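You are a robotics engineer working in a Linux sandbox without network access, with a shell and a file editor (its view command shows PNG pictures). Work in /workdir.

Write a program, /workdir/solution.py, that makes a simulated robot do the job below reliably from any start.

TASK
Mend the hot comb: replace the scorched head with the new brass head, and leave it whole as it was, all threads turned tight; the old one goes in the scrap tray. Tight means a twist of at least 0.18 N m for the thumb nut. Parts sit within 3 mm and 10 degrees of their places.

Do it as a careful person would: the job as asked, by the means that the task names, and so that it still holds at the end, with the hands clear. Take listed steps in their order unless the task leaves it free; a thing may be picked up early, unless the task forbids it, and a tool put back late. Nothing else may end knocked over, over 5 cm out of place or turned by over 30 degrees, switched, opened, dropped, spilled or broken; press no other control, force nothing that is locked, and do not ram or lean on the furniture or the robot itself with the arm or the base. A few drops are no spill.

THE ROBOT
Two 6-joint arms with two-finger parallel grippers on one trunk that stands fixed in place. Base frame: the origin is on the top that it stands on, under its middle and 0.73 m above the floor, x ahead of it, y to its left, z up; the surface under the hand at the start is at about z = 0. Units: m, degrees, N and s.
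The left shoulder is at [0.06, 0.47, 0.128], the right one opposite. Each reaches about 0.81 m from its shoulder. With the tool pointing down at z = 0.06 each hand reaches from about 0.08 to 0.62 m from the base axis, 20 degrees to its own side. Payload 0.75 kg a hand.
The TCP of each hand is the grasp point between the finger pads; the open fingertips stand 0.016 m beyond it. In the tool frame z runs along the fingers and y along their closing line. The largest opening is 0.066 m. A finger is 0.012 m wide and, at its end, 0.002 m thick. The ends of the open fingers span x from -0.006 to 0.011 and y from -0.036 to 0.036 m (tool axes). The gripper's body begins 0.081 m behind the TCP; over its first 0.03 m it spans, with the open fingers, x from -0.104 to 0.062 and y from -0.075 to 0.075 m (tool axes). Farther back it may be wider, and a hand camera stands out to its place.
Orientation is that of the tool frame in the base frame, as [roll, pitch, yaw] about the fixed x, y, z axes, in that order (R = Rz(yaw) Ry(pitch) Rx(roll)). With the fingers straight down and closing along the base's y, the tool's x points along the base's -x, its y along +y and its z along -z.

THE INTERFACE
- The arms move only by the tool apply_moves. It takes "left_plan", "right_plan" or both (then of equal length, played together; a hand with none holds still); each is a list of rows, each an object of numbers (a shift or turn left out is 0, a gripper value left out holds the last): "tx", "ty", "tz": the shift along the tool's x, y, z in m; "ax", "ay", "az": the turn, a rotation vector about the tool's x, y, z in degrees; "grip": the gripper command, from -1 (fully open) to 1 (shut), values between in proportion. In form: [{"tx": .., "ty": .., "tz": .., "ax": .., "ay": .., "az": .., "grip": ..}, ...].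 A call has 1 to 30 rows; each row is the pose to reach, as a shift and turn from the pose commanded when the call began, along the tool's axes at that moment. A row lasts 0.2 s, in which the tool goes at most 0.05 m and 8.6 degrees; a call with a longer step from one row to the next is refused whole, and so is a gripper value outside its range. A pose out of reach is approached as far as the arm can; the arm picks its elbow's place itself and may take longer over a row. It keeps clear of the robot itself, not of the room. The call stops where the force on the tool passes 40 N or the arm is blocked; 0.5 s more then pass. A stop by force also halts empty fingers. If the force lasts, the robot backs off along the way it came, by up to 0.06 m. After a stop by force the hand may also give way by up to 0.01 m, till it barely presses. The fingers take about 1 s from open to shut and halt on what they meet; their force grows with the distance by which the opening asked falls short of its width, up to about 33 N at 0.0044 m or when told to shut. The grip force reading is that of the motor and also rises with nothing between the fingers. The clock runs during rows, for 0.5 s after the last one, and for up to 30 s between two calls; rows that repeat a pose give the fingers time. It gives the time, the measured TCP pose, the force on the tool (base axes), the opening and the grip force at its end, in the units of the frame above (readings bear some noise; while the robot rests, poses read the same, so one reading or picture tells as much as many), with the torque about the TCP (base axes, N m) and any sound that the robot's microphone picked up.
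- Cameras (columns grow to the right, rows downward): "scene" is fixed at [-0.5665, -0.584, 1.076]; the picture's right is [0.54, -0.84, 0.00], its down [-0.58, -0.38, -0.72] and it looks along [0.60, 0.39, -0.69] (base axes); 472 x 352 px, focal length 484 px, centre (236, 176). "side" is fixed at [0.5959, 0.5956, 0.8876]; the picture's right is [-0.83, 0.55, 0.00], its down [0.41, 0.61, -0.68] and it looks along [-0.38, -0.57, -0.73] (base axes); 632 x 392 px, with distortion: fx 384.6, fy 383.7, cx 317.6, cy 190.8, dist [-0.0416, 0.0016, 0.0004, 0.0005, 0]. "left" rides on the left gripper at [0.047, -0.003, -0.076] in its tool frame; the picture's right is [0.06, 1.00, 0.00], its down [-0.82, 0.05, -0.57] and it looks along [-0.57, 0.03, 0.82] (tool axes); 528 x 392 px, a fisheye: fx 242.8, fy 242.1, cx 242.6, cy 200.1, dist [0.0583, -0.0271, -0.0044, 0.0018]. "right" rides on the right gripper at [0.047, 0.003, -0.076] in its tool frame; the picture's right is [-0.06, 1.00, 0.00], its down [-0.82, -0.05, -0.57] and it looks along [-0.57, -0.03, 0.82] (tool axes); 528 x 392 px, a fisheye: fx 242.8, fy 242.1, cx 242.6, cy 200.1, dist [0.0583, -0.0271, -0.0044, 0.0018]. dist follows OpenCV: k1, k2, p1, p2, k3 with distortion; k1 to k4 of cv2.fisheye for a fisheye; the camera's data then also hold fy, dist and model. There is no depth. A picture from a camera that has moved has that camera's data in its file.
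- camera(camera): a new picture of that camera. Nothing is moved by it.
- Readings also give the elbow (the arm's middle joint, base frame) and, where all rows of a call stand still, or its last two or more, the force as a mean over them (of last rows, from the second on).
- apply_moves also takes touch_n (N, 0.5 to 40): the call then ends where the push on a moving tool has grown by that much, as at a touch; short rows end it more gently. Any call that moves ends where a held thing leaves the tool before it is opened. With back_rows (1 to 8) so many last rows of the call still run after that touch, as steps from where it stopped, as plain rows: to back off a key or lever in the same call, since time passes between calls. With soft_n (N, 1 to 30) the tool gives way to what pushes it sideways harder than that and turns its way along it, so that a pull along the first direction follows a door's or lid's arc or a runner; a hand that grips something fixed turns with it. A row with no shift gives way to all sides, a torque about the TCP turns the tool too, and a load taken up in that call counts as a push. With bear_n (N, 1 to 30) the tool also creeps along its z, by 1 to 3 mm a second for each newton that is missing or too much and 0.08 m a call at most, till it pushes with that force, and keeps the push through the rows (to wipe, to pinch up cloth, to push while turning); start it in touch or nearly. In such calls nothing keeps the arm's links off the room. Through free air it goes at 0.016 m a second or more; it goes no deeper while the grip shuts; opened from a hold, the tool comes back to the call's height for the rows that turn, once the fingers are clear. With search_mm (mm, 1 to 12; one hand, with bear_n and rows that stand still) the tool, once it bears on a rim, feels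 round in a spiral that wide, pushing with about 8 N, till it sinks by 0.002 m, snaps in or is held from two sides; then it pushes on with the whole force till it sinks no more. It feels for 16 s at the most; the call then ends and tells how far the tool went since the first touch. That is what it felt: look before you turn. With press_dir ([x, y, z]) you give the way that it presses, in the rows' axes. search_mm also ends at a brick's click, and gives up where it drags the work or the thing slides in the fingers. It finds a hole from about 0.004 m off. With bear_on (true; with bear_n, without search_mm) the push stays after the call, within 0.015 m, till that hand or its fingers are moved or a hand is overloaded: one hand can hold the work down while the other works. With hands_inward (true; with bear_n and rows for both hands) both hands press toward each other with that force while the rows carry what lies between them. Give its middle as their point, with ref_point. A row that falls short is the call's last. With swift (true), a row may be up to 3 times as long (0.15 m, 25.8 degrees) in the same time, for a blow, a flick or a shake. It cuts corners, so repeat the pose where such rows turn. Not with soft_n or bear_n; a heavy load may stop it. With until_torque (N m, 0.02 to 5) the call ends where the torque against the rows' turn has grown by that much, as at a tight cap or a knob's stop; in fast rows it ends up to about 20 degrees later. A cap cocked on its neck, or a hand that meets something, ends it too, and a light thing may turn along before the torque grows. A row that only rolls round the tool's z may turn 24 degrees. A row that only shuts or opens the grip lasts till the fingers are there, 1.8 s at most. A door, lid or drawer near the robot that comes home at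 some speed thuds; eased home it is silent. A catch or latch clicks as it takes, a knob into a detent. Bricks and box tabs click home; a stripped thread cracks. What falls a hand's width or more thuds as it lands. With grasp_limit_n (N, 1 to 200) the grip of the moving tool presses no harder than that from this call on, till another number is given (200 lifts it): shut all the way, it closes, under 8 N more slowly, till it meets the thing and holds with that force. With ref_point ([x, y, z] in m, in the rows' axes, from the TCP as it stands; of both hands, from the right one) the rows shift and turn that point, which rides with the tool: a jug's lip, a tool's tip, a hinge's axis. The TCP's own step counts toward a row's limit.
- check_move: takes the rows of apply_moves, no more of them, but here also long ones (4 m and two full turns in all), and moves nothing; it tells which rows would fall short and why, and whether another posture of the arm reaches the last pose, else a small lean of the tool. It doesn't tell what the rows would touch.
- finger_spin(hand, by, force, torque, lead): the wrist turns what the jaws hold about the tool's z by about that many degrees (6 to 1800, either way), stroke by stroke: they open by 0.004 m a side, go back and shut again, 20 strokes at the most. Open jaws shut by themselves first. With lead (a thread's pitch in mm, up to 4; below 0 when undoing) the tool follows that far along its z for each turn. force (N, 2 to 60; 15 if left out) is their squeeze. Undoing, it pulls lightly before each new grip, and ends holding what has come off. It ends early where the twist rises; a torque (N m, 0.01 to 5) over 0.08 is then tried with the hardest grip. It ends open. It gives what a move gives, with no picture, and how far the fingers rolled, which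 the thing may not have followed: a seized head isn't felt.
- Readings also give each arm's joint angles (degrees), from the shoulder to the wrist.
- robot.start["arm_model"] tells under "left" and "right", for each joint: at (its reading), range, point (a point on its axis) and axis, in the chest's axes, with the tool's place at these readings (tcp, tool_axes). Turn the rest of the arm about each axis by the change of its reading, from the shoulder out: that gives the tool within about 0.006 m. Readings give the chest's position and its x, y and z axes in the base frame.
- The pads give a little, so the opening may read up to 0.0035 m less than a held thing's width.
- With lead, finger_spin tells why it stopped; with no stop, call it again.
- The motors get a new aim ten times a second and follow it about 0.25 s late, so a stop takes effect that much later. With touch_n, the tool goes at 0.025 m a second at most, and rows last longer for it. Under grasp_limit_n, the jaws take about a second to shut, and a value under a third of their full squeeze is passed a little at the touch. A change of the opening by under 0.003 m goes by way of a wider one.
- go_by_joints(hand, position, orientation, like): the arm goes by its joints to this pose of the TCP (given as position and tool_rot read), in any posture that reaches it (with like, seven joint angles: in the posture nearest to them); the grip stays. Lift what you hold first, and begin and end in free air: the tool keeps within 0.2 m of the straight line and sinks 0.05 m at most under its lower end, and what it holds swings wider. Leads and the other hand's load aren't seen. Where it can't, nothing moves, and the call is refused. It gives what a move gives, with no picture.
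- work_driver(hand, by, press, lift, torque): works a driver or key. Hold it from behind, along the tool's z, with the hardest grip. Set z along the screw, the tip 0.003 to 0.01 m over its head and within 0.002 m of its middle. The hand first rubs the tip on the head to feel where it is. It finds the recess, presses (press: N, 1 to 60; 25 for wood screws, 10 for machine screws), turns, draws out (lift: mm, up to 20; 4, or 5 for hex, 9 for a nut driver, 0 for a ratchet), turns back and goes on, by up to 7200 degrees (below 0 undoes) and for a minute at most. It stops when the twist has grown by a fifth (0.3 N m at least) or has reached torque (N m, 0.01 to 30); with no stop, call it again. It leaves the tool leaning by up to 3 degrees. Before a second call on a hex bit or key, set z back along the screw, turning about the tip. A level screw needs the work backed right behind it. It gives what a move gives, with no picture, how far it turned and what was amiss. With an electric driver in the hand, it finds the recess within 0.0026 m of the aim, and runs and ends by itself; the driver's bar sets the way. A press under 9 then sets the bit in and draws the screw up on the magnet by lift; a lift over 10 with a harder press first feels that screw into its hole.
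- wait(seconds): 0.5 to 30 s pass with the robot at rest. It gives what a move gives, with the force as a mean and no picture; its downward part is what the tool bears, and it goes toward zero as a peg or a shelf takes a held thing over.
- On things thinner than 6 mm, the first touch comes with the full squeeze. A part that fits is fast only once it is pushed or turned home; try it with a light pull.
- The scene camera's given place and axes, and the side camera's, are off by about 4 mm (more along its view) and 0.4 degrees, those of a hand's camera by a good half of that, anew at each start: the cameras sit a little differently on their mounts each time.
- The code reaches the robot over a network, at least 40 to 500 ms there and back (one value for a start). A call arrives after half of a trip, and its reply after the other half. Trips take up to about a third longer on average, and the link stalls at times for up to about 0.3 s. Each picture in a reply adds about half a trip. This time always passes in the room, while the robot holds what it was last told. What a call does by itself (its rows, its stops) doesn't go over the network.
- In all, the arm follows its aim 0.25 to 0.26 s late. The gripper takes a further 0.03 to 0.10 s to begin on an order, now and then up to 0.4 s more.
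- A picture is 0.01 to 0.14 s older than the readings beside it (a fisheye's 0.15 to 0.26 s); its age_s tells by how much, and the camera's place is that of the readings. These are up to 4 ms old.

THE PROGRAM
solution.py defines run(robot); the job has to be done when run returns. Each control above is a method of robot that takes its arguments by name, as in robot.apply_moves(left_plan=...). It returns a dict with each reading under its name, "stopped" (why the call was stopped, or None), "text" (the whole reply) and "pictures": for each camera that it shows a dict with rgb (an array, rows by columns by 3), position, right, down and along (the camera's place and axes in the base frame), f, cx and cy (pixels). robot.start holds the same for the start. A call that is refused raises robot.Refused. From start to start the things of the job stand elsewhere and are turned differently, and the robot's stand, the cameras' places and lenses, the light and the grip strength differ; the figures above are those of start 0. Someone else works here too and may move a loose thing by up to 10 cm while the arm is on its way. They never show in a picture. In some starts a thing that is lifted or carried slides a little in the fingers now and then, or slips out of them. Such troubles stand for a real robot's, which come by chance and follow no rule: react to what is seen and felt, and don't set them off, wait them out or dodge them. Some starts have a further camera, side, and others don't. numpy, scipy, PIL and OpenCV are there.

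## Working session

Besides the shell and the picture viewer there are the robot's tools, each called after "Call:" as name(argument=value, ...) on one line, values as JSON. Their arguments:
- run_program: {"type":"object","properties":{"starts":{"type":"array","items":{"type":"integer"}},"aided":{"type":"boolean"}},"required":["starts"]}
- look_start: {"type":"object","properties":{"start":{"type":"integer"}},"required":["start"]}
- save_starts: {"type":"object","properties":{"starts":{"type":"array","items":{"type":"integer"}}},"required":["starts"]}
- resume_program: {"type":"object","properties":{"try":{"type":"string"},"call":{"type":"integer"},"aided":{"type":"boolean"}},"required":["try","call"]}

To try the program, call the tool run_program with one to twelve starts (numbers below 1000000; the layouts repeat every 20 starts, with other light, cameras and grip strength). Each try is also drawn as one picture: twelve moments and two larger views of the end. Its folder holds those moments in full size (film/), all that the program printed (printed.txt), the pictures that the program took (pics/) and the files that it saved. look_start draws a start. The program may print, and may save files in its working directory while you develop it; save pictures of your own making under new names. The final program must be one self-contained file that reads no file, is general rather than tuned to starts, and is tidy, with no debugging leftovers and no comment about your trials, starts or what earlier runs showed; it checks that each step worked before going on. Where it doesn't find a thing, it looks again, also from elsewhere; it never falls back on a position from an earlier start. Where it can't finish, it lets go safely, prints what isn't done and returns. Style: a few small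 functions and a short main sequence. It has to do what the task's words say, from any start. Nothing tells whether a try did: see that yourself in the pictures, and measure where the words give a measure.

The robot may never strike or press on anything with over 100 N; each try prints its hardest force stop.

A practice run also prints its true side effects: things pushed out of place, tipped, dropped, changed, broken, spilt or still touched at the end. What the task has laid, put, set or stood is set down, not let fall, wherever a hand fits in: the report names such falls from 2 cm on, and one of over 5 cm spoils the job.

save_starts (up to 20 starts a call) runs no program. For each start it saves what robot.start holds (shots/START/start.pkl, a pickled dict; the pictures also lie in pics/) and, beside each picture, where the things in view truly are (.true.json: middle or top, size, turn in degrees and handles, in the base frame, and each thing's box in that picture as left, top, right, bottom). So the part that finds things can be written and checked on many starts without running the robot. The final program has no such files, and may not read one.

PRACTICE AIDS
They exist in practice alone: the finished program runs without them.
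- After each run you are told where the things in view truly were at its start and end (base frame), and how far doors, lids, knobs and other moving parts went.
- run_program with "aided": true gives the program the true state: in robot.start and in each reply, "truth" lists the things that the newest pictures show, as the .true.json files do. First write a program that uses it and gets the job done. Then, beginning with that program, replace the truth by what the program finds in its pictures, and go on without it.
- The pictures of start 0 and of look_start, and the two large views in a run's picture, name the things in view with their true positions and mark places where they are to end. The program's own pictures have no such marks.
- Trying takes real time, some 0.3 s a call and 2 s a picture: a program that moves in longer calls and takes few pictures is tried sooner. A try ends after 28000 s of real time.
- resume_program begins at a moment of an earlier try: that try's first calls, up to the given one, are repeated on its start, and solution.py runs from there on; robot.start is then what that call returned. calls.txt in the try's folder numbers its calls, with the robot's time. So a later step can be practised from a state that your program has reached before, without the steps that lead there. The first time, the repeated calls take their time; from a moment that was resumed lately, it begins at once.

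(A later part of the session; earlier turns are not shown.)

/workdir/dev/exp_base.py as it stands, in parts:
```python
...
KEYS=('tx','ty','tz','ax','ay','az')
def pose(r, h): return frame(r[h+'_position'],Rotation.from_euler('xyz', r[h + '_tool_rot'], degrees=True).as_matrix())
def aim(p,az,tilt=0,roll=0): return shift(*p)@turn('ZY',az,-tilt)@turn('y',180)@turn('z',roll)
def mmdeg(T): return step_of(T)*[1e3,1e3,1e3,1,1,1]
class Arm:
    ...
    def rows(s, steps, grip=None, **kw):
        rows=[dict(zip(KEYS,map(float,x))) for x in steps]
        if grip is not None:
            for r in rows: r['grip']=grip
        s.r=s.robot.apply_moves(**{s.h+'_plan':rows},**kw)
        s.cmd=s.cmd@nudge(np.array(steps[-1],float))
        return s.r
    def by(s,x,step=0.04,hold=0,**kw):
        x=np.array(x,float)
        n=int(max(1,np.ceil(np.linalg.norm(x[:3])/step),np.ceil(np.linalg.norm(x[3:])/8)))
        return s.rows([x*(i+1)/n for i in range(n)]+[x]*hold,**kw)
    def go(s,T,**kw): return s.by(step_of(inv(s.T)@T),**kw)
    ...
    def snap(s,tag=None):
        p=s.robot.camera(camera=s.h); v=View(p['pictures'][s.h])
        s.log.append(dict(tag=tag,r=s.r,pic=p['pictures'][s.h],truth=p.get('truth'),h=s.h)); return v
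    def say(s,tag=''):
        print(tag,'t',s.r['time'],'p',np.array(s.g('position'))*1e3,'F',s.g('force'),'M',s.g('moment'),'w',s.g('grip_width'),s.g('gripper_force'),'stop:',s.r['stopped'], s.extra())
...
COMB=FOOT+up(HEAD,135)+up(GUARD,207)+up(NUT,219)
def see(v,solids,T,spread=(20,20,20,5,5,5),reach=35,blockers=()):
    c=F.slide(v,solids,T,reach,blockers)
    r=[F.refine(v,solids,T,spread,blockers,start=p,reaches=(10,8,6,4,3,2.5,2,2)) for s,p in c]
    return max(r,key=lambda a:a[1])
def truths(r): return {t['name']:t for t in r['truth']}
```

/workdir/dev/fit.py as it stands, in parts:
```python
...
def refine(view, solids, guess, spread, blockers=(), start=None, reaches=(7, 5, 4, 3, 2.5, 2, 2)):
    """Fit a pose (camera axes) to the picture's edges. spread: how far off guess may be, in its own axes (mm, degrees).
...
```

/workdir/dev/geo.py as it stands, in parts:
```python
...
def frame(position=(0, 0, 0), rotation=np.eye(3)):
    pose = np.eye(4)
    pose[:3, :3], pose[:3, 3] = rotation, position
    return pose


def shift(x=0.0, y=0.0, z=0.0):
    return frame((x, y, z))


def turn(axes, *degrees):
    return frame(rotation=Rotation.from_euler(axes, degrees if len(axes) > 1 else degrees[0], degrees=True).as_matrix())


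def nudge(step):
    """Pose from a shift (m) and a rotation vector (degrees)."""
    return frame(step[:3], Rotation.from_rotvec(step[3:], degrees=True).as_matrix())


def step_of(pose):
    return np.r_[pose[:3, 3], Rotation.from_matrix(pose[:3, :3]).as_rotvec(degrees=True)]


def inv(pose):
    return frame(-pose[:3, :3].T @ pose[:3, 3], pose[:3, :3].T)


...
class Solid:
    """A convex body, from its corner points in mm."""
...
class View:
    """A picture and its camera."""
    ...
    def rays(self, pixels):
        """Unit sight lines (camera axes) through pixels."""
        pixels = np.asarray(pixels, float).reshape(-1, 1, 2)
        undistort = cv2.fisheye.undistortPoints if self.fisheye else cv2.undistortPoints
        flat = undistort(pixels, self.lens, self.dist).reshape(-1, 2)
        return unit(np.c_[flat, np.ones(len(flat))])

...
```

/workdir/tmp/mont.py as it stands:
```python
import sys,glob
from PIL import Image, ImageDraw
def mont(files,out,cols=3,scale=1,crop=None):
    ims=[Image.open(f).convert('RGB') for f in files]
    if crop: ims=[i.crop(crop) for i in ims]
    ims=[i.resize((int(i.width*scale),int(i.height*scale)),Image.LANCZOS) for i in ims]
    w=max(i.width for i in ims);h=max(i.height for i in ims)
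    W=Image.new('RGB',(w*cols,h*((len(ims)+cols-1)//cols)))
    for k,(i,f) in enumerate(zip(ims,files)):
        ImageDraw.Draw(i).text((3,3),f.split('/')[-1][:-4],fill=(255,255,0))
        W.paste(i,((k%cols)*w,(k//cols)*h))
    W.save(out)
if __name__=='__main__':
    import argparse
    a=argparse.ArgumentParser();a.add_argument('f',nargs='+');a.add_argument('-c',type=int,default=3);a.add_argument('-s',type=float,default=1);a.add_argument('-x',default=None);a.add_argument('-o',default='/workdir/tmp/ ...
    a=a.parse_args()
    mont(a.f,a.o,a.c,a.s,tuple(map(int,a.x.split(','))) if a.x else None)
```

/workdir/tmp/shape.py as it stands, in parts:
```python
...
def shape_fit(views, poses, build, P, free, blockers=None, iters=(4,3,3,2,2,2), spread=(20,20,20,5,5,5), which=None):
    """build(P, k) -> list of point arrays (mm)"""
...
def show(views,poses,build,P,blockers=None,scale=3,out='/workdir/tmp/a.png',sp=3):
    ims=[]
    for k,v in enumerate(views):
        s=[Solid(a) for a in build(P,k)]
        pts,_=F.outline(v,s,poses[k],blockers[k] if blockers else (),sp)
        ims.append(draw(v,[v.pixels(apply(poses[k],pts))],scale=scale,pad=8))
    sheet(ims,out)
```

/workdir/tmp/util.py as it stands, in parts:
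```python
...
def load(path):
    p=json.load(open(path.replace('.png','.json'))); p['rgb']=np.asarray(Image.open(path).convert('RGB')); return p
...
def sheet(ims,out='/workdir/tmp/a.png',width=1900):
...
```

Call:
run_program(starts=[7], aided=true)

```text
start 7: the program ran to its end; ended at 103 s after 80 calls; force stops 0; side effects: none; picture: runs/003_start7/film.png
truly, at the start (base frame, m): brass head middle [0.132, -0.204, 0.036], turned -149.0 degrees; heat guard middle [0.244, -0.098, 0.213], turned -100.0 degrees; thumb nut middle [0.246, -0.085, 0.229], turned -100.0 degrees; scorched head middle [0.244, -0.098, 0.171], turned -100.0 degrees; scrap top [0.301, 0.159, 0.004], turned -100.0 degrees; black hair swatch middle [0.262, 0.339, 0.009], turned 176.0 degrees; peg block middle [0.212, -0.272, 0.017], turned -100.0 degrees; scrap tray middle [0.301, 0.159, 0.013], turned -100.0 degrees
truly, at the end (base frame, m): brass head middle [0.132, -0.204, 0.036], turned -149.0 degrees; heat guard middle [0.244, -0.098, 0.213], turned -100.0 degrees; thumb nut middle [0.246, -0.085, 0.229], turned -100.0 degrees; scorched head middle [0.244, -0.098, 0.171], turned -100.0 degrees; scrap top [0.301, 0.159, 0.004], turned -100.0 degrees; peg block middle [0.212, -0.272, 0.017], turned -100.0 degrees; black hair swatch middle [0.262, 0.339, 0.009], turned 176.0 degrees; scrap tray middle [0.301, 0.159, 0.013], turned -100.0 degrees; leaflet middle [0.514, 0.115, 0.133], turned -112.0 degrees
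0.5   0.9  -0.  ] true-read [-0.14 -0.62  3.39  1.51  1.23 -2.53] 0.71
ax1 cmd [ 0. -4.  0.] read [-2.19 -4.39  5.2   0.5   0.9  -0.  ] 
ax1 cmd [ 0. -2.  0.] read [-2.21 -3.23  5.2   0.5   0.9  -0.  ] 
ax1 cmd [0. 0. 0.] read [-1.83 -0.56  5.1   0.5   0.9  -0.  ] true-read [ 0.58 -0.76  1.99  1.53  1.01 -2.27] 0.71
ax2 cmd [0. 0. 2.] read [-1.96 -0.6   5.6   0.5   0.8  -0.  ] 
ax2 cmd [0. 0. 4.] read [-2.55 -0.61  8.    0.5   0.9  -0.1 ] 
ax2 cmd [0. 0. 6.] read [-2.82 -0.68 10.5   0.5   0.8  -0.1 ] 
ax2 cmd [0. 0. 8.] read [-2.89 -0.41 13.1   0.5   1.   -0.1 ] 
ax2 cmd [ 0.  0. 10.] read [-3.08 -0.53 15.7   0.5   1.1  -0.1 ] true-read [ 0.85 -0.65  1.93  1.54  1.   -2.4 ] 0.71
ax2 cmd [0. 0. 8.] read [-2.55 -0.61 15.6   0.5   1.2  -0.11] 
ax2 cmd [0. 0. 6.] read [-2.17 -0.36 13.2   0.5   1.   -0.1 ] 
ax2 cmd [0. 0. 4.] read [-1.86 -0.43 12.    0.5   1.1  -0.1 ] 
ax2 cmd [0. 0. 2.] read [-1.45 -0.32  9.5   0.5   1.   -0.1 ] 
ax2 cmd [0. 0. 0.] read [-1.11 -0.52  4.8   0.5   0.8  -0.1 ] 
ax2 cmd [ 0.  0. -2.] read [-0.71 -0.63  3.    0.5   0.8  -0.1 ] 
ax2 cmd [ 0.  0. -4.] read [-0.57 -0.59  0.5   0.5   0.7  -0.1 ] 
ax2 cmd [ 0.  0. -6.] read [ 0.15 -0.55 -2.4   0.5   0.6  -0.  ] true-read [ 0.54 -0.59  2.46  1.5   1.07 -2.54] 0.70
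ax2 cmd [ 0.  0. -4.] read [ 0.06 -0.5  -2.7   0.5   0.6  -0.1 ] 
ax2 cmd [ 0.  0. -2.] read [-0.97 -0.48 -0.3   0.5   0.5  -0.1 ] 
ax2 cmd [0. 0. 0.] read [-1.32 -0.28  2.    0.5   0.5  -0.1 ] true-read [ 0.74 -0.48  1.98  1.53  1.   -2.4 ] 0.71
back cmd [0. 0. 0.] read [-1.09 -0.29  3.5   0.5   0.6  -0.1 ] true-read [ 0.66 -0.6   2.19  1.53  1.02 -2.39] 0.70
shaken cmd [0. 0. 0.] read [-0.97  0.33  4.1   0.3   0.7   0.1 ] true-read [ 0.77 -0.42  2.02  1.53  0.97 -2.36] 0.70
back cmd [0. 0. 0.] read [ 0.67 -0.04  3.5   0.3   1.    0.3 ] true-read [ 0.82 -0.43  2.01  1.54  1.02 -2.38] 0.71
shaken cmd [0. 0. 0.] read [-0.75  0.9   6.3   0.4   0.8   0.1 ] true-read [ 0.59 -0.48  2.3   1.54  1.04 -2.48] 0.71
back cmd [0. 0. 0.] read [-0.77  0.67  3.7   0.4   0.5  -0.1 ] true-read [ 0.79 -0.37  1.99  1.52  1.03 -2.34] 0.73
shaken cmd [0. 0. 0.] read [-0.44  0.83  2.6   0.2   0.5  -0.1 ] true-read [ 0.49 -0.49  2.04  1.52  1.01 -2.39] 0.72
back cmd [0. 0. 0.] read [ 0.77 -0.67 -0.4   0.2   0.2  -0.  ] true-read [ 0.63 -0.56  1.89  1.51  1.01 -2.35] 0.72
shaken cmd [0. 0. 0.] read [-0.73 -0.27  1.3   0.3   0.4  -0.1 ] true-read [ 0.7  -0.41  2.18  1.51  1.01 -2.34] 0.71
wait cmd [0. 0. 0.] read [-0.91 -0.17  1.3   0.3   0.3  -0.1 ]
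```

```bash
cd /workdir; head -33 runs/003_start7/printed.txt
```

```text
first cmd [0. 0. 0.] read [2.99 0.58 0.7  0.3  0.6  0.5 ] true-read [ 0.64 -0.57  2.09  1.53  1.01 -2.38] 0.72
ax0 cmd [2. 0. 0.] read [1.88 0.65 0.8  0.3  0.4  0.5 ] 
ax0 cmd [4. 0. 0.] read [2.17 0.36 3.7  0.4  0.7  0.2 ] 
ax0 cmd [6. 0. 0.] read [2.84 0.32 6.   0.4  1.1  0.2 ] 
ax0 cmd [8. 0. 0.] read [ 5.06 -0.03  6.8   0.4   1.2   0.2 ] 
ax0 cmd [10.  0.  0.] read [6.95 0.03 6.4  0.4  1.2  0.2 ] true-read [ 0.61 -0.73  1.93  1.54  1.02 -2.46] 0.74
ax0 cmd [8. 0. 0.] read [ 7.26 -0.03  6.9   0.5   1.2   0.19] 
ax0 cmd [6. 0. 0.] read [6.19 0.12 3.4  0.4  0.6  0.1 ] 
ax0 cmd [4. 0. 0.] read [ 5.73 -0.08  0.7   0.4   0.3   0.1 ] 
ax0 cmd [2. 0. 0.] read [3.15 0.26 0.   0.4  0.2  0.1 ] 
ax0 cmd [0. 0. 0.] read [1.78 0.48 0.   0.4  0.2  0.1 ] 
ax0 cmd [-2.  0.  0.] read [-0.56  0.44  0.1   0.4   0.2  -0.  ] 
ax0 cmd [-4.  0.  0.] read [-2.91  0.76  0.1   0.4   0.2  -0.  ] 
ax0 cmd [-6.  0.  0.] read [-4.35  0.66  0.1   0.4   0.2  -0.  ] true-read [ 0.74 -0.61  2.04  1.5   1.02 -2.38] 0.72
ax0 cmd [-4.  0.  0.] read [-4.54  0.54  1.2   0.4   0.3  -0.  ] 
ax0 cmd [-2.  0.  0.] read [-3.68  0.62  3.4   0.4   0.6  -0.  ] 
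ax0 cmd [0. 0. 0.] read [-3.1   0.63  7.1   0.5   1.1  -0.  ] true-read [ 0.69 -0.34  2.05  1.54  1.01 -2.35] 0.71
ax1 cmd [0. 2. 0.] read [-2.93  1.12  7.    0.5   1.1  -0.  ] 
ax1 cmd [0. 4. 0.] read [-2.33  2.96  6.7   0.5   1.1  -0.1 ] 
ax1 cmd [0. 6. 0.] read [-2.24  4.52  6.8   0.5   1.1  -0.1 ] 
ax1 cmd [0. 8. 0.] read [-1.85  7.19  6.5   0.5   1.1  -0.1 ] 
ax1 cmd [ 0. 10.  0.] read [-1.72  9.42  6.4   0.5   1.   -0.1 ] true-read [ 0.42 -0.71  2.08  1.49  1.02 -2.27] 0.74
ax1 cmd [0. 8. 0.] read [-1.72  9.42  6.    0.5   1.   -0.1 ] 
ax1 cmd [0. 6. 0.] read [-1.74  8.39  5.8   0.5   0.9  -0.  ] 
ax1 cmd [0. 4. 0.] read [-1.98  6.57  5.8   0.5   0.9  -0.  ] 
ax1 cmd [0. 2. 0.] read [-1.85  4.19  5.7   0.5   0.9  -0.  ] 
ax1 cmd [0. 0. 0.] read [-2.22  1.75  5.6   0.5   0.9  -0.  ] 
ax1 cmd [ 0. -2.  0.] read [-2.37  0.1   5.3   0.5   0.9  -0.  ] 
ax1 cmd [ 0. -4.  0.] read [-2.32 -2.01  5.3   0.5   0.9  -0.  ] 
ax1 cmd [ 0. -6.  0.] read [-2.36 -4.29  5.2   0.5   0.9  -0.  ] true-read [-0.14 -0.62  3.39  1.51  1.23 -2.53] 0.71
ax1 cmd [ 0. -4.  0.] read [-2.19 -4.39  5.2   0.5   0.9  -0.  ] 
ax1 cmd [ 0. -2.  0.] read [-2.21 -3.23  5.2   0.5   0.9  -0.  ] 
ax1 cmd [0. 0. 0.] read [-1.83 -0.56  5.1   0.5   0.9  -0.  ] true-read [ 0.58 -0.76  1.99  1.53  1.01 -2.27] 0.71
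```

```bash
cd /workdir/tmp; cat > t3.py <<'E'
from util import *
v=View(load('/workdir/runs/002_start7/pics/040_right.png'))
im=(255*(v.rgb/255.)**.55).astype(np.uint8)
im=cv2.resize(im[120:392,0:528],None,fx=3.5,fy=3.5,interpolation=cv2.INTER_CUBIC)
for x in range(0,528,20): cv2.putText(im,str(x),(int(x*3.5),12),0,.4,(255,255,0)); cv2.line(im,(int(x*3.5),0),(int(x*3.5),20),(255,255,0))
for y in range(120,392,20): cv2.putText(im,str(y),(860,int((y-120)*3.5)),0,.4,(255,0,0)); cv2.line(im,(840,int((y-120)*3.5)),(858,int((y-120)*3.5)),(255,0,0))
sheet([im])
M=[]
for h in ('left','right'):
    for s in range(20):
        d=pickle.load(open(f'/workdir/shots/{s}/start.pkl','rb'))
        T=frame(d[h+'_position'],Rotation.from_euler('xyz',d[h+'_tool_rot'],degrees=True).as_matrix())
        M.append(step_of(inv(T)@View(d['pictures'][h]).pose))
M=np.array(M); print(M[:20].mean(0),M[:20].std(0),M[20:].mean(0),M[20:].std(0),sep='\n')
E
python3 t3.py
```

```text
[  0.0469  -0.0029  -0.0755 -28.0875 -26.4394  83.5991]
[0.0004 0.0003 0.0001 0.0519 0.0478 0.0687]
[  0.0465   0.003   -0.0757 -26.8763 -28.5337  90.1983]
[0.0011 0.0009 0.0001 0.0644 0.0497 0.0536]
```

View /workdir/tmp/a.png

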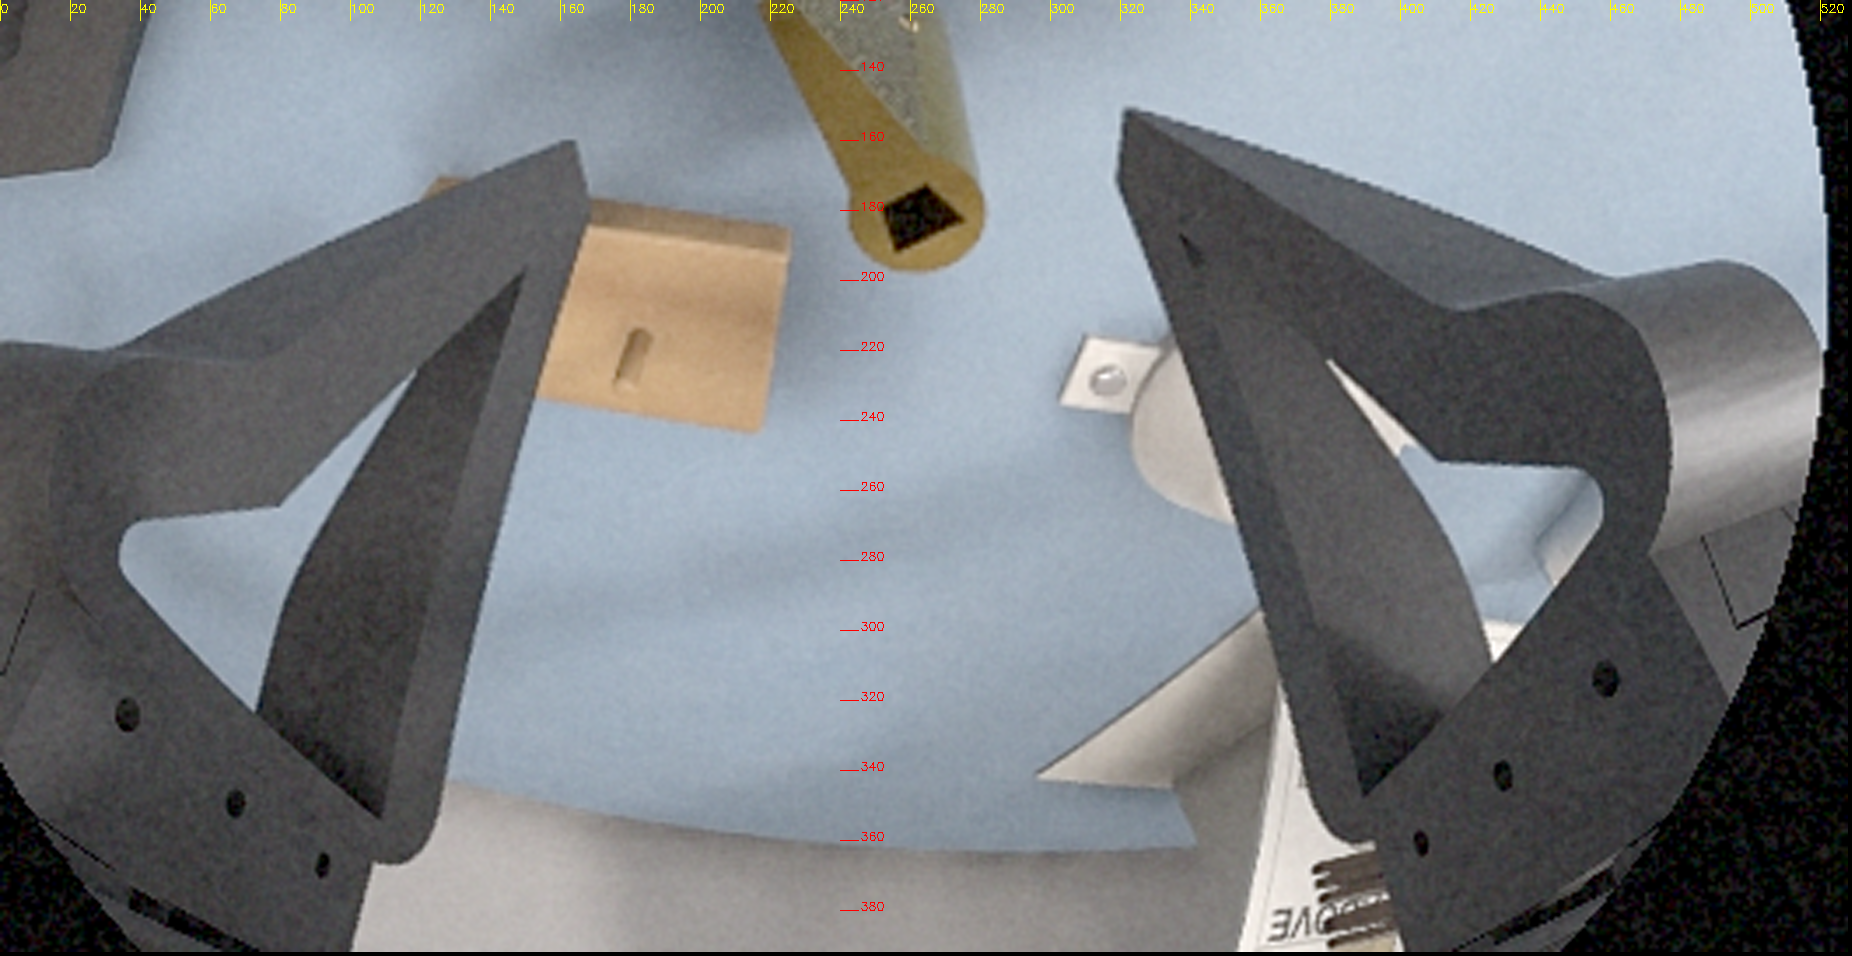

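```bash
cd /workdir/tmp; cat > t4.py <<'E'
from shape import *
v=View(load('/workdir/runs/002_start7/pics/040_right.png'))
mount=nudge(np.array([0.0468,0.003,-0.0757,-26.8763,-28.5337,90.1983]))
def bp(px,y):
    d=v.rays(px)@mount[:3,:3].T; return (mount[:3,3]+d*((y-mount[1,3])/d[:,1:2]))*1e3
print(bp([(164,160),(168,179),(125,355),(78,223),(15,255),(25,290)],-.033))
print(bp([(321.5,151),(319,171),(376,353),(414,209),(477,250),(471,278)],.033))
E
python3 t4.py
```

```text
[[  5.6171 -33.      15.6141]
 [ -3.398  -33.      14.8788]
 [-16.683  -33.     -56.3459]
 [ 19.8621 -33.     -42.724 ]
 [ 26.9485 -33.     -59.0757]
 [ 21.6804 -33.     -61.788 ]]
[[  6.5594  33.      14.0022]
 [ -3.0581  33.      14.4203]
 [-14.3823  33.     -58.5203]
 [ 21.7839  33.     -45.5697]
 [ 26.7047  33.     -61.2727]
 [ 23.0298  33.     -63.1469]]
```

```bash
cd /workdir; cat >> dev/exp_base.py <<'E'
def servo(A,G,tol=.7,tries=6,**kw):
    """bring the reading to G"""
    for i in range(tries):
        e=mmdeg(inv(A.T)@G)
        d=(G[:3,3]-A.T[:3,3])*1e3
        if np.hypot(d[0],d[1])<tol and abs(d[2])<2*tol and np.abs(e[3:]).max()<.5: break
        A.by(step_of(inv(A.T)@G)*(1 if i==0 else .8),**kw)
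    return i,mmdeg(inv(G)@A.T)
def correction(A,solids,place):
    """X with true = X @ read"""
    v=A.snap(); T,sc=see(v,solids,inv(v.pose)@place)
    X=place@inv(T)@inv(v.pose)
    print('corr',mmdeg(inv(A.T)@X@A.T),round(sc,2))
    return X
E
cat > solution.py <<'E'
import sys; sys.path.insert(0,'/workdir/dev')
from exp_base import *
def run(robot):
    tr=truths(robot.start); c=np.array(tr['thumb nut']['centre']); comb=shift(c[0],c[1])@turn('z',-100)
    A=Arm(robot,'right')
    A.go(aim([.12,-.2,.3],90,-15))
    for g in (-.5,0,.3,.6,1,-1):
        A.rows([np.zeros(6)]*2,grip=g); A.snap('fing'); A.say(g)
    G=aim(c+[0,0,.05],60)
    A.go(G); X=correction(A,COMB,comb)
    print(servo(A,inv(X)@aim(c+[0,0,.035],60))); X=correction(A,COMB,comb)
    A.rows([np.zeros(6)]*2,grip=-.1)
    print(servo(A,inv(X)@aim(c+[0,0,.009],60))); A.snap(); A.say()
    for i in range(6):
        A.r=robot.finger_spin(hand='right',by=-360,lead=-1.0,force=20); A.say('spin'); print(mmdeg(inv(aim(c,60))@X@A.T))
        A.snap(); print(truths(A.log[-1]).get('thumb nut'))
        if A.g('grip_width')<0.026: break
    A.by([0,0,-.04,0,0,0]);A.snap(); print(truths(A.log[-1]).get('thumb nut'))
    pickle.dump(A.log,open('log.pkl','wb'))
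E
```

```text
(no output)
```

Call:
run_program(starts=[7], aided=true)

```text
start 7: the program ran to its end; ended at 310 s after 39 calls; force stops 0; side effects: none; picture: runs/004_start7/film.png
truly, at the start (base frame, m): brass head middle [0.132, -0.204, 0.036], turned -149.0 degrees; heat guard middle [0.244, -0.098, 0.213], turned -100.0 degrees; thumb nut middle [0.246, -0.085, 0.229], turned -100.0 degrees; scorched head middle [0.244, -0.098, 0.171], turned -100.0 degrees; scrap top [0.301, 0.159, 0.004], turned -100.0 degrees; black hair swatch middle [0.262, 0.339, 0.009], turned 176.0 degrees; peg block middle [0.212, -0.272, 0.017], turned -100.0 degrees; scrap tray middle [0.301, 0.159, 0.013], turned -100.0 degrees
truly, at the end (base frame, m): brass head middle [0.132, -0.204, 0.036], turned -149.0 degrees; heat guard middle [0.244, -0.098, 0.213], turned -101.0 degrees; thumb nut middle [0.246, -0.085, 0.234], turned 142.0 degrees; scorched head middle [0.244, -0.099, 0.171], turned -100.0 degrees; scrap top [0.301, 0.159, 0.004], turned -100.0 degrees; black hair swatch middle [0.262, 0.339, 0.009], turned 176.0 degrees; peg block middle [0.212, -0.272, 0.017], turned -100.0 degrees; scrap tray middle [0.301, 0.159, 0.013], turned -100.0 degrees; leaflet middle [0.514, 0.115, 0.133], turned -112.0 degrees
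  0.06, -0.07]))
 t 30.2 p [246.1 -83.1 240.2] F [4.8, 10.7, 3.8] M [-0.09, 0.1, 0.0] w 0.0361 0.1 stop: None []
spin t 87.9 p [245.7 -84.2 239.7] F [-0.7, -1.1, -2.4] M [0.15, -0.02, 0.03] w 0.0585 0.0 stop: None ['fingers rolled: -360.0', 'strokes: 5']
[   0.61   -0.65   -8.58   -0.35   -0.08 -144.15]
{'name': 'thumb nut', 'centre': [0.246, -0.085, 0.23], 'size': [0.027, 0.027, 0.02], 'yaw': -101.0, 'tilt': 0, 'foot_top_z': [0.22, 0.24]}
spin t 143.6 p [245.2 -84.5 240.7] F [-1.0, -1.4, -0.4] M [0.11, -0.01, 0.03] w 0.0403 0.0 stop: None ['fingers rolled: -360.0', 'strokes: 5']
[  1.11  -0.36  -9.58  -0.23   0.32 -89.45]
{'name': 'thumb nut', 'centre': [0.246, -0.085, 0.231], 'size': [0.027, 0.027, 0.02], 'yaw': -108.0, 'tilt': 0, 'foot_top_z': [0.221, 0.241]}
spin t 183.0 p [244.5 -84.  243.4] F [-0.6, -2.2, -2.0] M [0.13, -0.03, -0.02] w 0.0596 0.1 stop: None ['fingers rolled: -360.0', 'strokes: 3']
[  1.02   0.57 -12.25  -0.24   0.22 -87.55]
{'name': 'thumb nut', 'centre': [0.246, -0.085, 0.232], 'size': [0.027, 0.027, 0.02], 'yaw': -104.0, 'tilt': 0, 'foot_top_z': [0.222, 0.242]}
spin t 230.8 p [245.  -84.1 242.9] F [-1.9, -4.7, -3.4] M [0.17, -0.06, 0.04] w 0.0655 0.0 stop: None ['fingers rolled: -360.0', 'strokes: 3']
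[  0.85   0.08 -11.76  -0.67   0.34 -86.24]
{'name': 'thumb nut', 'centre': [0.246, -0.085, 0.233], 'size': [0.027, 0.027, 0.02], 'yaw': -102.0, 'tilt': 0, 'foot_top_z': [0.223, 0.243]}
spin t 302.6 p [245.8 -83.1 283.3] F [-0.8, 0.7, -1.4] M [0.0, 0.0, 0.01] w 0.0661 0.1 stop: the force on the tool changed by as much as was asked; the commanded pose is now the measured one ['stopped: the force on the tool changed by as much as was asked; the commanded pose is now the measured one', 'fingers rolled: -247.0', 'strokes: 4']
[ -1.1    1.04 -52.13   1.72  -0.22 178.45]
{'name': 'thumb nut', 'centre': [0.246, -0.085, 0.234], 'size': [0.027, 0.027, 0.02], 'yaw': 142.0, 'tilt': 0, 'foot_top_z': [0.224, 0.244]}
spin t 307.8 p [246.  -82.9 281.7] F [-0.1, 0.8, -3.8] M [0.15, -0.06, 0.01] w 0.0 0.2 stop: the jaws are shut, and hold nothing ['fingers rolled: 0.0', 'strokes: 0', 'stopped: the jaws are shut, and hold nothing']
[ -1.35   0.93 -50.52   1.57  -0.21 178.25]
{'name': 'thumb nut', 'centre': [0.246, -0.085, 0.234], 'size': [0.027, 0.027, 0.02], 'yaw': 142.0, 'tilt': 0, 'foot_top_z': [0.224, 0.244]}
{'name': 'thumb nut', 'centre': [0.246, -0.085, 0.234], 'size': [0.027, 0.027, 0.02], 'yaw': 142.0, 'tilt': 0, 'foot_top_z': [0.224, 0.244]}
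```

```bash
cd /workdir; cat runs/004_start7/printed.txt | cut -c1-420
```

```text
-0.5 t 4.7 p [ 118.9 -199.1  300.9] F [-0.3, 0.8, 3.3] M [-0.16, 0.08, 0.02] w 0.0501 0.2 stop: None []
0 t 6.9 p [ 119.  -198.8  300.7] F [0.7, 1.6, 3.2] M [-0.15, 0.05, -0.01] w 0.033 0.0 stop: None []
0.3 t 9.1 p [ 119.1 -199.   299.3] F [0.5, 3.7, 3.4] M [-0.18, 0.06, 0.01] w 0.023 0.0 stop: None []
0.6 t 11.2 p [ 119.1 -199.   299.2] F [-0.9, -3.6, -2.3] M [0.12, 0.01, 0.0] w 0.0129 0.0 stop: None []
1 t 13.4 p [ 119.  -198.9  299.3] F [0.2, -0.9, -0.8] M [0.1, -0.02, 0.01] w 0.0 24.6 stop: None []
-1 t 16.2 p [ 119.  -198.9  299.3] F [-0.3, -1.0, 0.4] M [-0.07, 0.03, 0.0] w 0.0661 0.1 stop: None []
corr [-0.07 -0.48  3.25  1.5   1.19 -2.47] 0.69
(5, array([ 0.93, -0.24,  0.05, -0.01,  0.05,  0.19]))
corr [ 0.69 -0.69  2.08  1.53  0.98 -2.36] 0.72
(1, array([-0.54, -0.38, -0.05, -0.15,  0.06, -0.07]))
 t 30.2 p [246.1 -83.1 240.2] F [4.8, 10.7, 3.8] M [-0.09, 0.1, 0.0] w 0.0361 0.1 stop: None []
spin t 87.9 p [245.7 -84.2 239.7] F [-0.7, -1.1, -2.4] M [0.15, -0.02, 0.03] w 0.0585 0.0 stop: None ['fingers rolled: -360.0', 'strokes: 5']
[   0.61   -0.65   -8.58   -0.35   -0.08 -144.15]
{'name': 'thumb nut', 'centre': [0.246, -0.085, 0.23], 'size': [0.027, 0.027, 0.02], 'yaw': -101.0, 'tilt': 0, 'foot_top_z': [0.22, 0.24]}
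spin t 143.6 p [245.2 -84.5 240.7] F [-1.0, -1.4, -0.4] M [0.11, -0.01, 0.03] w 0.0403 0.0 stop: None ['fingers rolled: -360.0', 'strokes: 5']
[  1.11  -0.36  -9.58  -0.23   0.32 -89.45]
{'name': 'thumb nut', 'centre': [0.246, -0.085, 0.231], 'size': [0.027, 0.027, 0.02], 'yaw': -108.0, 'tilt': 0, 'foot_top_z': [0.221, 0.241]}
spin t 183.0 p [244.5 -84.  243.4] F [-0.6, -2.2, -2.0] M [0.13, -0.03, -0.02] w 0.0596 0.1 stop: None ['fingers rolled: -360.0', 'strokes: 3']
[  1.02   0.57 -12.25  -0.24   0.22 -87.55]
{'name': 'thumb nut', 'centre': [0.246, -0.085, 0.232], 'size': [0.027, 0.027, 0.02], 'yaw': -104.0, 'tilt': 0, 'foot_top_z': [0.222, 0.242]}
spin t 230.8 p [245.  -84.1 242.9] F [-1.9, -4.7, -3.4] M [0.17, -0.06, 0.04] w 0.0655 0.0 stop: None ['fingers rolled: -360.0', 'strokes: 3']
[  0.85   0.08 -11.76  -0.67   0.34 -86.24]
{'name': 'thumb nut', 'centre': [0.246, -0.085, 0.233], 'size': [0.027, 0.027, 0.02], 'yaw': -102.0, 'tilt': 0, 'foot_top_z': [0.223, 0.243]}
spin t 302.6 p [245.8 -83.1 283.3] F [-0.8, 0.7, -1.4] M [0.0, 0.0, 0.01] w 0.0661 0.1 stop: the force on the tool changed by as much as was asked; the commanded pose is now the measured one ['stopped: the force on the tool changed by as much as was asked; the commanded pose is now the measured one', 'fingers rolled: -247.0', 'strokes: 4']
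[ -1.1    1.04 -52.13   1.72  -0.22 178.45]
{'name': 'thumb nut', 'centre': [0.246, -0.085, 0.234], 'size': [0.027, 0.027, 0.02], 'yaw': 142.0, 'tilt': 0, 'foot_top_z': [0.224, 0.244]}
spin t 307.8 p [246.  -82.9 281.7] F [-0.1, 0.8, -3.8] M [0.15, -0.06, 0.01] w 0.0 0.2 stop: the jaws are shut, and hold nothing ['fingers rolled: 0.0', 'strokes: 0', 'stopped: the jaws are shut, and hold nothing']
[ -1.35   0.93 -50.52   1.57  -0.21 178.25]
{'name': 'thumb nut', 'centre': [0.246, -0.085, 0.234], 'size': [0.027, 0.027, 0.02], 'yaw': 142.0, 'tilt': 0, 'foot_top_z': [0.224, 0.244]}
{'name': 'thumb nut', 'centre': [0.246, -0.085, 0.234], 'size': [0.027, 0.027, 0.02], 'yaw': 142.0, 'tilt': 0, 'foot_top_z': [0.224, 0.244]}
```

```bash
cd /workdir; ls runs/004_start7/pics/*right.png | tr '\n' ' '; tail -22 runs/004_start7/calls.txt | tr '\n' ';'; python3 tmp/mont.py $(ls runs/004_start7/pics/*_right.png | tail -8) -c 4 -s 1.9 -x 130,20,380,260
```

```text
runs/004_start7/pics/000_right.png runs/004_start7/pics/003_right.png runs/004_start7/pics/006_right.png runs/004_start7/pics/008_right.png runs/004_start7/pics/011_right.png runs/004_start7/pics/013_right.png runs/004_start7/pics/015_right.png runs/004_start7/pics/018_right.png runs/004_start7/pics/026_right.png runs/004_start7/pics/030_right.png runs/004_start7/pics/033_right.png runs/004_start7/pics/036_right.png runs/004_start7/pics/039_right.png runs/004_start7/pics/042_right.png runs/004_start7/pics/045_right.png runs/004_start7/pics/047_right.png runs/004_start7/pics/049_right.png 18 23.1 s apply_moves;19 24.2 s apply_moves;20 25.4 s apply_moves;21 26.5 s apply_moves;22 26.9 s camera;23 29.0 s apply_moves;24 30.2 s apply_moves;25 30.6 s camera;26 87.9 s finger_spin;27 88.3 s camera;28 143.6 s finger_spin;29 144.1 s camera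;30 183.0 s finger_spin;31 183.4 s camera;32 230.8 s finger_spin;33 231.2 s camera;34 302.6 s finger_spin;35 303.1 s camera;36 307.8 s finger_spin;37 308.2 s camera;38 309.6 s apply_moves;39 310.0 s camera;
```

View /workdir/tmp/a.png

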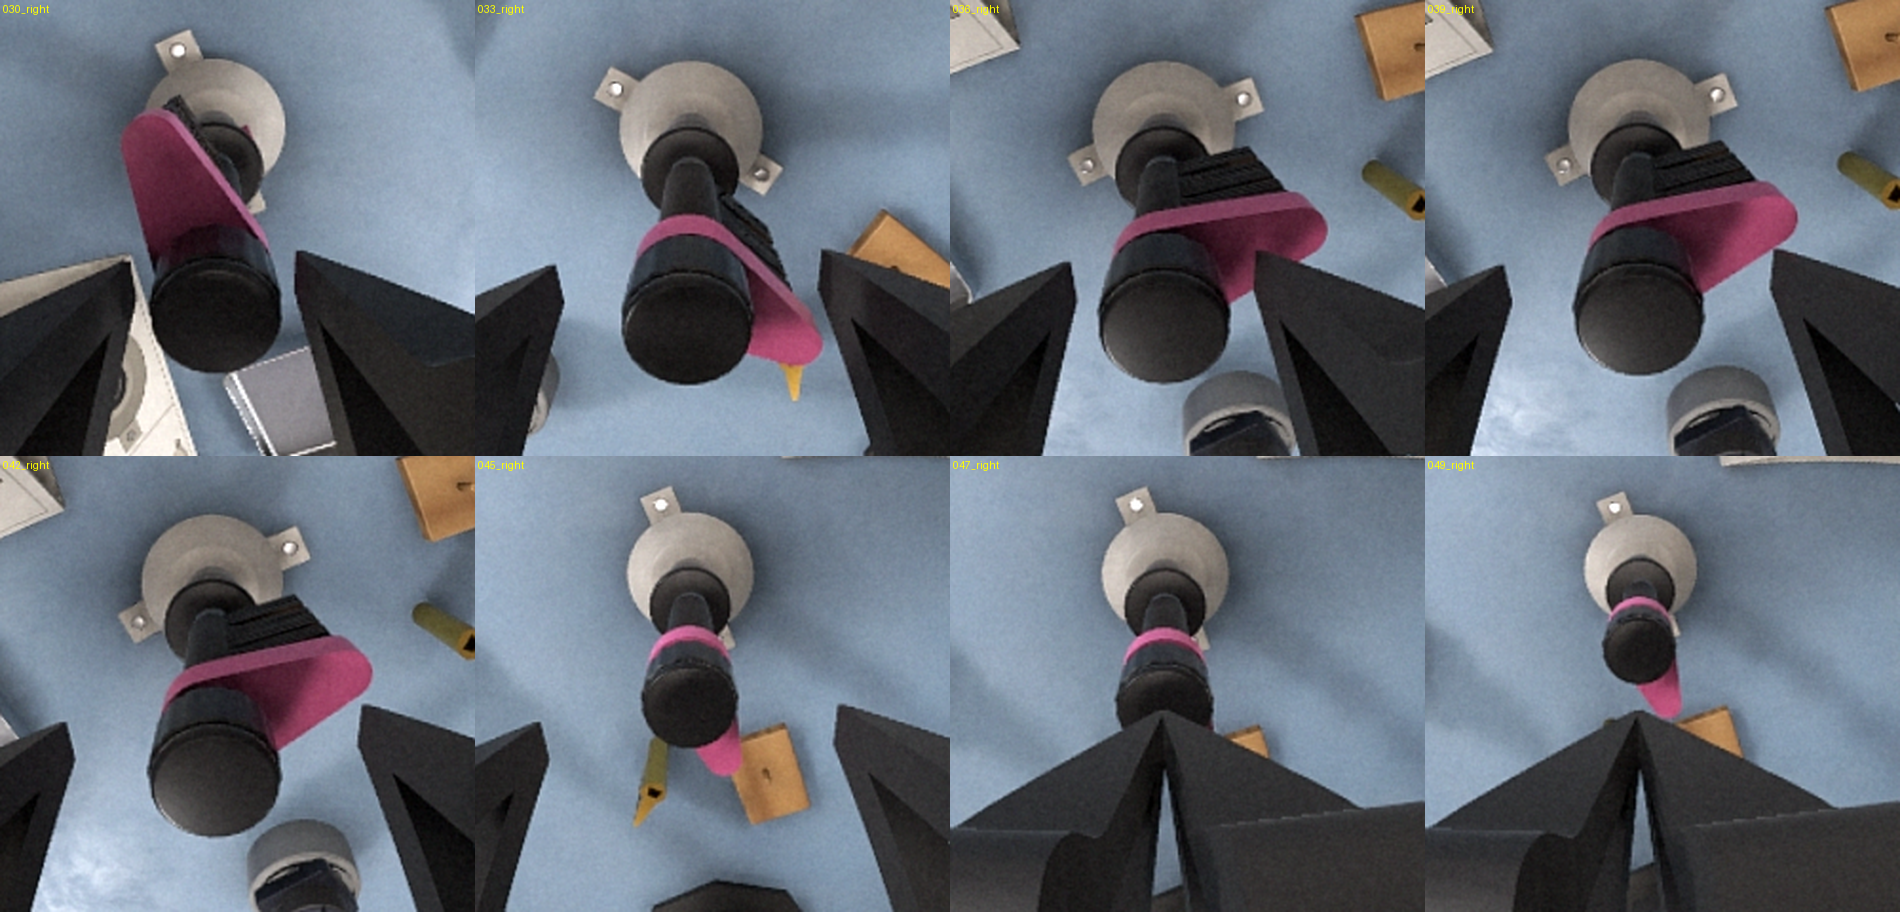

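```bash
cd /workdir/tmp; cat > t5.py <<'E'
from shape import *
P=dict(xa=6.,xb=-3.2,zt=15.,xc=-15.5,xd=21.,d=18.,y0=0.,y1=0.,xe=21.)
data=[]
for s in range(20):
    d=pickle.load(open(f'/workdir/shots/{s}/start.pkl','rb'))
    for h in ('left','right'):
        if h=='left' and s%2: continue
        data.append((d['pictures'][h],d,h))
for e in pickle.load(open('/workdir/runs/004_start7/log.pkl','rb')):
    if e['tag']=='fing': data.append((e['pic'],e['r'],'right'))
views=[View(p) for p,r,h in data]; W=[r[h+'_grip_width']*500 for p,r,h in data]
tool=[frame(r[h+'_position'],Rotation.from_euler('xyz',r[h+'_tool_rot'],degrees=True).as_matrix()) for p,r,h in data]
def build(P,k):
    g=type('g',(),P)
    a=np.array([(g.xa,g.y0,g.zt),(g.xb,g.y0,g.zt),(g.xa,g.y0+1,g.zt),(g.xb,g.y0+1,g.zt),(g.xc,g.y1,-57),(g.xd,g.y1,-44),(g.xe,g.d,-44),(g.xc,g.d,-57)])+[0,W[k],0]
    return [a,a*[1,-1,1]]
poses=[]
for k,v in enumerate(views):
    T=inv(v.pose)@tool[k]; S=[Solid(a) for a in build(P,k)]
    poses.append(F.refine(v,S,T,(2,2,1,.1,.1,.1),reaches=(10,8,6,4))[0])
P,poses=shape_fit(views,poses,build,P,['xb','xc','xd','d','y0','y1'],spread=(2,2,1,.05,.05,.05))
for k in range(len(views)):
    m=inv(poses[k]); given=inv(tool[k])@views[k].pose
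    print(data[k][2],round(W[k],1),np.round(m[:3,3]*1e3,1),np.round((m[:3,3]-given[:3,3])*1e3,1),np.round(step_of(m@inv(given))[3:],2))
ks=[30,31,33,35]
show([views[k] for k in ks],[poses[k] for k in ks],lambda P,k:build(P,ks[k]),P,scale=2)
E
python3 t5.py
```

```text
scores [0.22 0.38 0.49 0.15 0.42 0.49 0.38 0.43 0.41 0.47 0.48 0.52 0.23 0.4  0.51 0.3  0.05 0.47 0.4  0.43 0.49 0.4  0.46 0.48 0.38 0.38 0.41 0.42 0.49 0.3  0.36 0.3  0.25 0.21 0.21 0.49]
xb=-3.91(0.04), xc=-15.17(0.05), xd=20.82(0.02), d=17.11(0.04), y0=0.03(0.02), y1=-0.21(0.03)
left 33.0 [ 44.3  -2.2 -75.5] [-2.3  0.8  0. ] [ 0.05 -0.02 -0.02]
right 33.0 [ 43.3   2.8 -75.9] [-2.6 -0.8 -0. ] [-0.05 -0.19  0.03]
right 33.0 [ 47.4   1.2 -77.8] [-1.3 -0.7 -2. ] [-0.04 -0.08 -0.03]
left 33.0 [ 44.   -3.  -75.9] [-2.8  0.2 -0.5] [ 0.09  0.05 -0.01]
right 33.0 [ 44.4   2.4 -75.4] [-1.   0.2  0.2] [-0.09 -0.2  -0.  ]
right 33.0 [ 45.7   1.8 -76.1] [ 0.5 -0.1 -0.4] [-0.05 -0.11 -0.05]
left 33.0 [ 43.9  -2.4 -75.4] [-2.5  0.6 -0.1] [-0.04 -0.08  0.1 ]
right 33.0 [ 43.6   1.4 -77.6] [-1.8 -1.8 -1.8] [-0.11 -0.19  0.03]
right 33.0 [ 43.9   3.6 -76. ] [-1.3  0.4 -0.1] [-0.14 -0.2   0.03]
left 33.0 [ 46.3   0.1 -76.7] [-0.5  2.5 -1.1] [-0.13 -0.02  0.05]
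right 33.0 [ 45.1   2.2 -76.3] [-1.8 -2.2 -0.4] [-0.24 -0.14  0.04]
right 33.1 [ 47.    2.5 -76.5] [-0.4  0.9 -1. ] [-0.15 -0.08  0.09]
left 33.0 [ 43.3  -2.9 -76. ] [-4.  -0.1 -0.4] [ 0.09 -0.07 -0.02]
right 33.0 [ 44.8   4.5 -74.3] [-3.1  2.9  1.5] [-0.2  -0.06 -0.03]
right 33.0 [ 46.7   1.9 -76.7] [ 1.  -0.3 -1.1] [-0.1  -0.03 -0.01]
left 33.0 [ 45.5  -2.  -78.5] [-1.1  0.7 -3.2] [ 0.   -0.05 -0.04]
right 33.0 [ 45.5   3.6 -75.4] [-1.  -0.6  0.4] [ 0.01  0.   -0.01]
right 33.0 [ 44.7   1.5 -77.9] [-0.9 -1.4 -2.1] [-0.15 -0.17  0.01]
left 33.0 [ 45.9  -0.5 -77.8] [-1.6  2.1 -2.5] [-0.16 -0.04  0.21]
right 33.0 [ 46.8   3.8 -78.3] [-1.1  0.6 -2.8] [-0.19 -0.09  0.  ]
right 33.0 [ 47.5   2.7 -77.3] [ 1.8 -0.3 -1.6] [-0.17 -0.07  0.01]
left 33.0 [ 45.1  -1.9 -76.6] [-1.9  0.5 -1.2] [-0.06 -0.04  0.17]
right 33.0 [ 44.4   4.1 -76.9] [-3.5 -0.4 -1.2] [-0.21 -0.13 -0.  ]
right 33.0 [ 47.2   1.  -77.4] [-1.1 -1.4 -1.6] [-0.1   0.03  0.07]
left 33.0 [ 43.7  -5.3 -74.5] [-2.7 -2.6  1.1] [ 0.14 -0.08  0.08]
right 33.0 [ 42.7   3.4 -76.4] [-3.5 -0.2 -0.6] [-0.15 -0.16  0.06]
right 33.0 [ 43.5   3.2 -77.1] [-2.2  0.3 -1.5] [-0.17 -0.14  0.06]
left 33.0 [ 44.7  -2.8 -77.1] [-2.1 -0.1 -1.4] [ 0.1  -0.1   0.01]
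right 33.0 [ 45.4   2.1 -75.4] [-0.4 -0.9  0.3] [-0.22 -0.06  0.08]
right 33.0 [ 45.6   3.4 -73.8] [-2.  -1.   1.7] [-0.06 -0.01 -0.04]
right 25.1 [ 46.3   2.8 -75.5] [-1.9 -0.4 -0.1] [-0.06  0.07  0.12]
right 16.5 [ 45.5   2.5 -74.6] [-2.7 -0.5  0.6] [-0.06  0.25  0.05]
right 11.5 [ 45.1   2.7 -74. ] [-2.7 -0.5  1. ] [-0.05  0.15  0.05]
right 6.5 [ 45.3   2.9 -74.9] [-2.6 -0.3  0.3] [-0.07  0.11  0.01]
right 0.0 [ 45.3   3.7 -75. ] [-2.6  0.5  0.2] [-0.01  0.05  0.01]
right 33.1 [ 47.    2.7 -76.4] [-0.9 -0.5 -1.3] [-0.17 -0.1   0.11]
```

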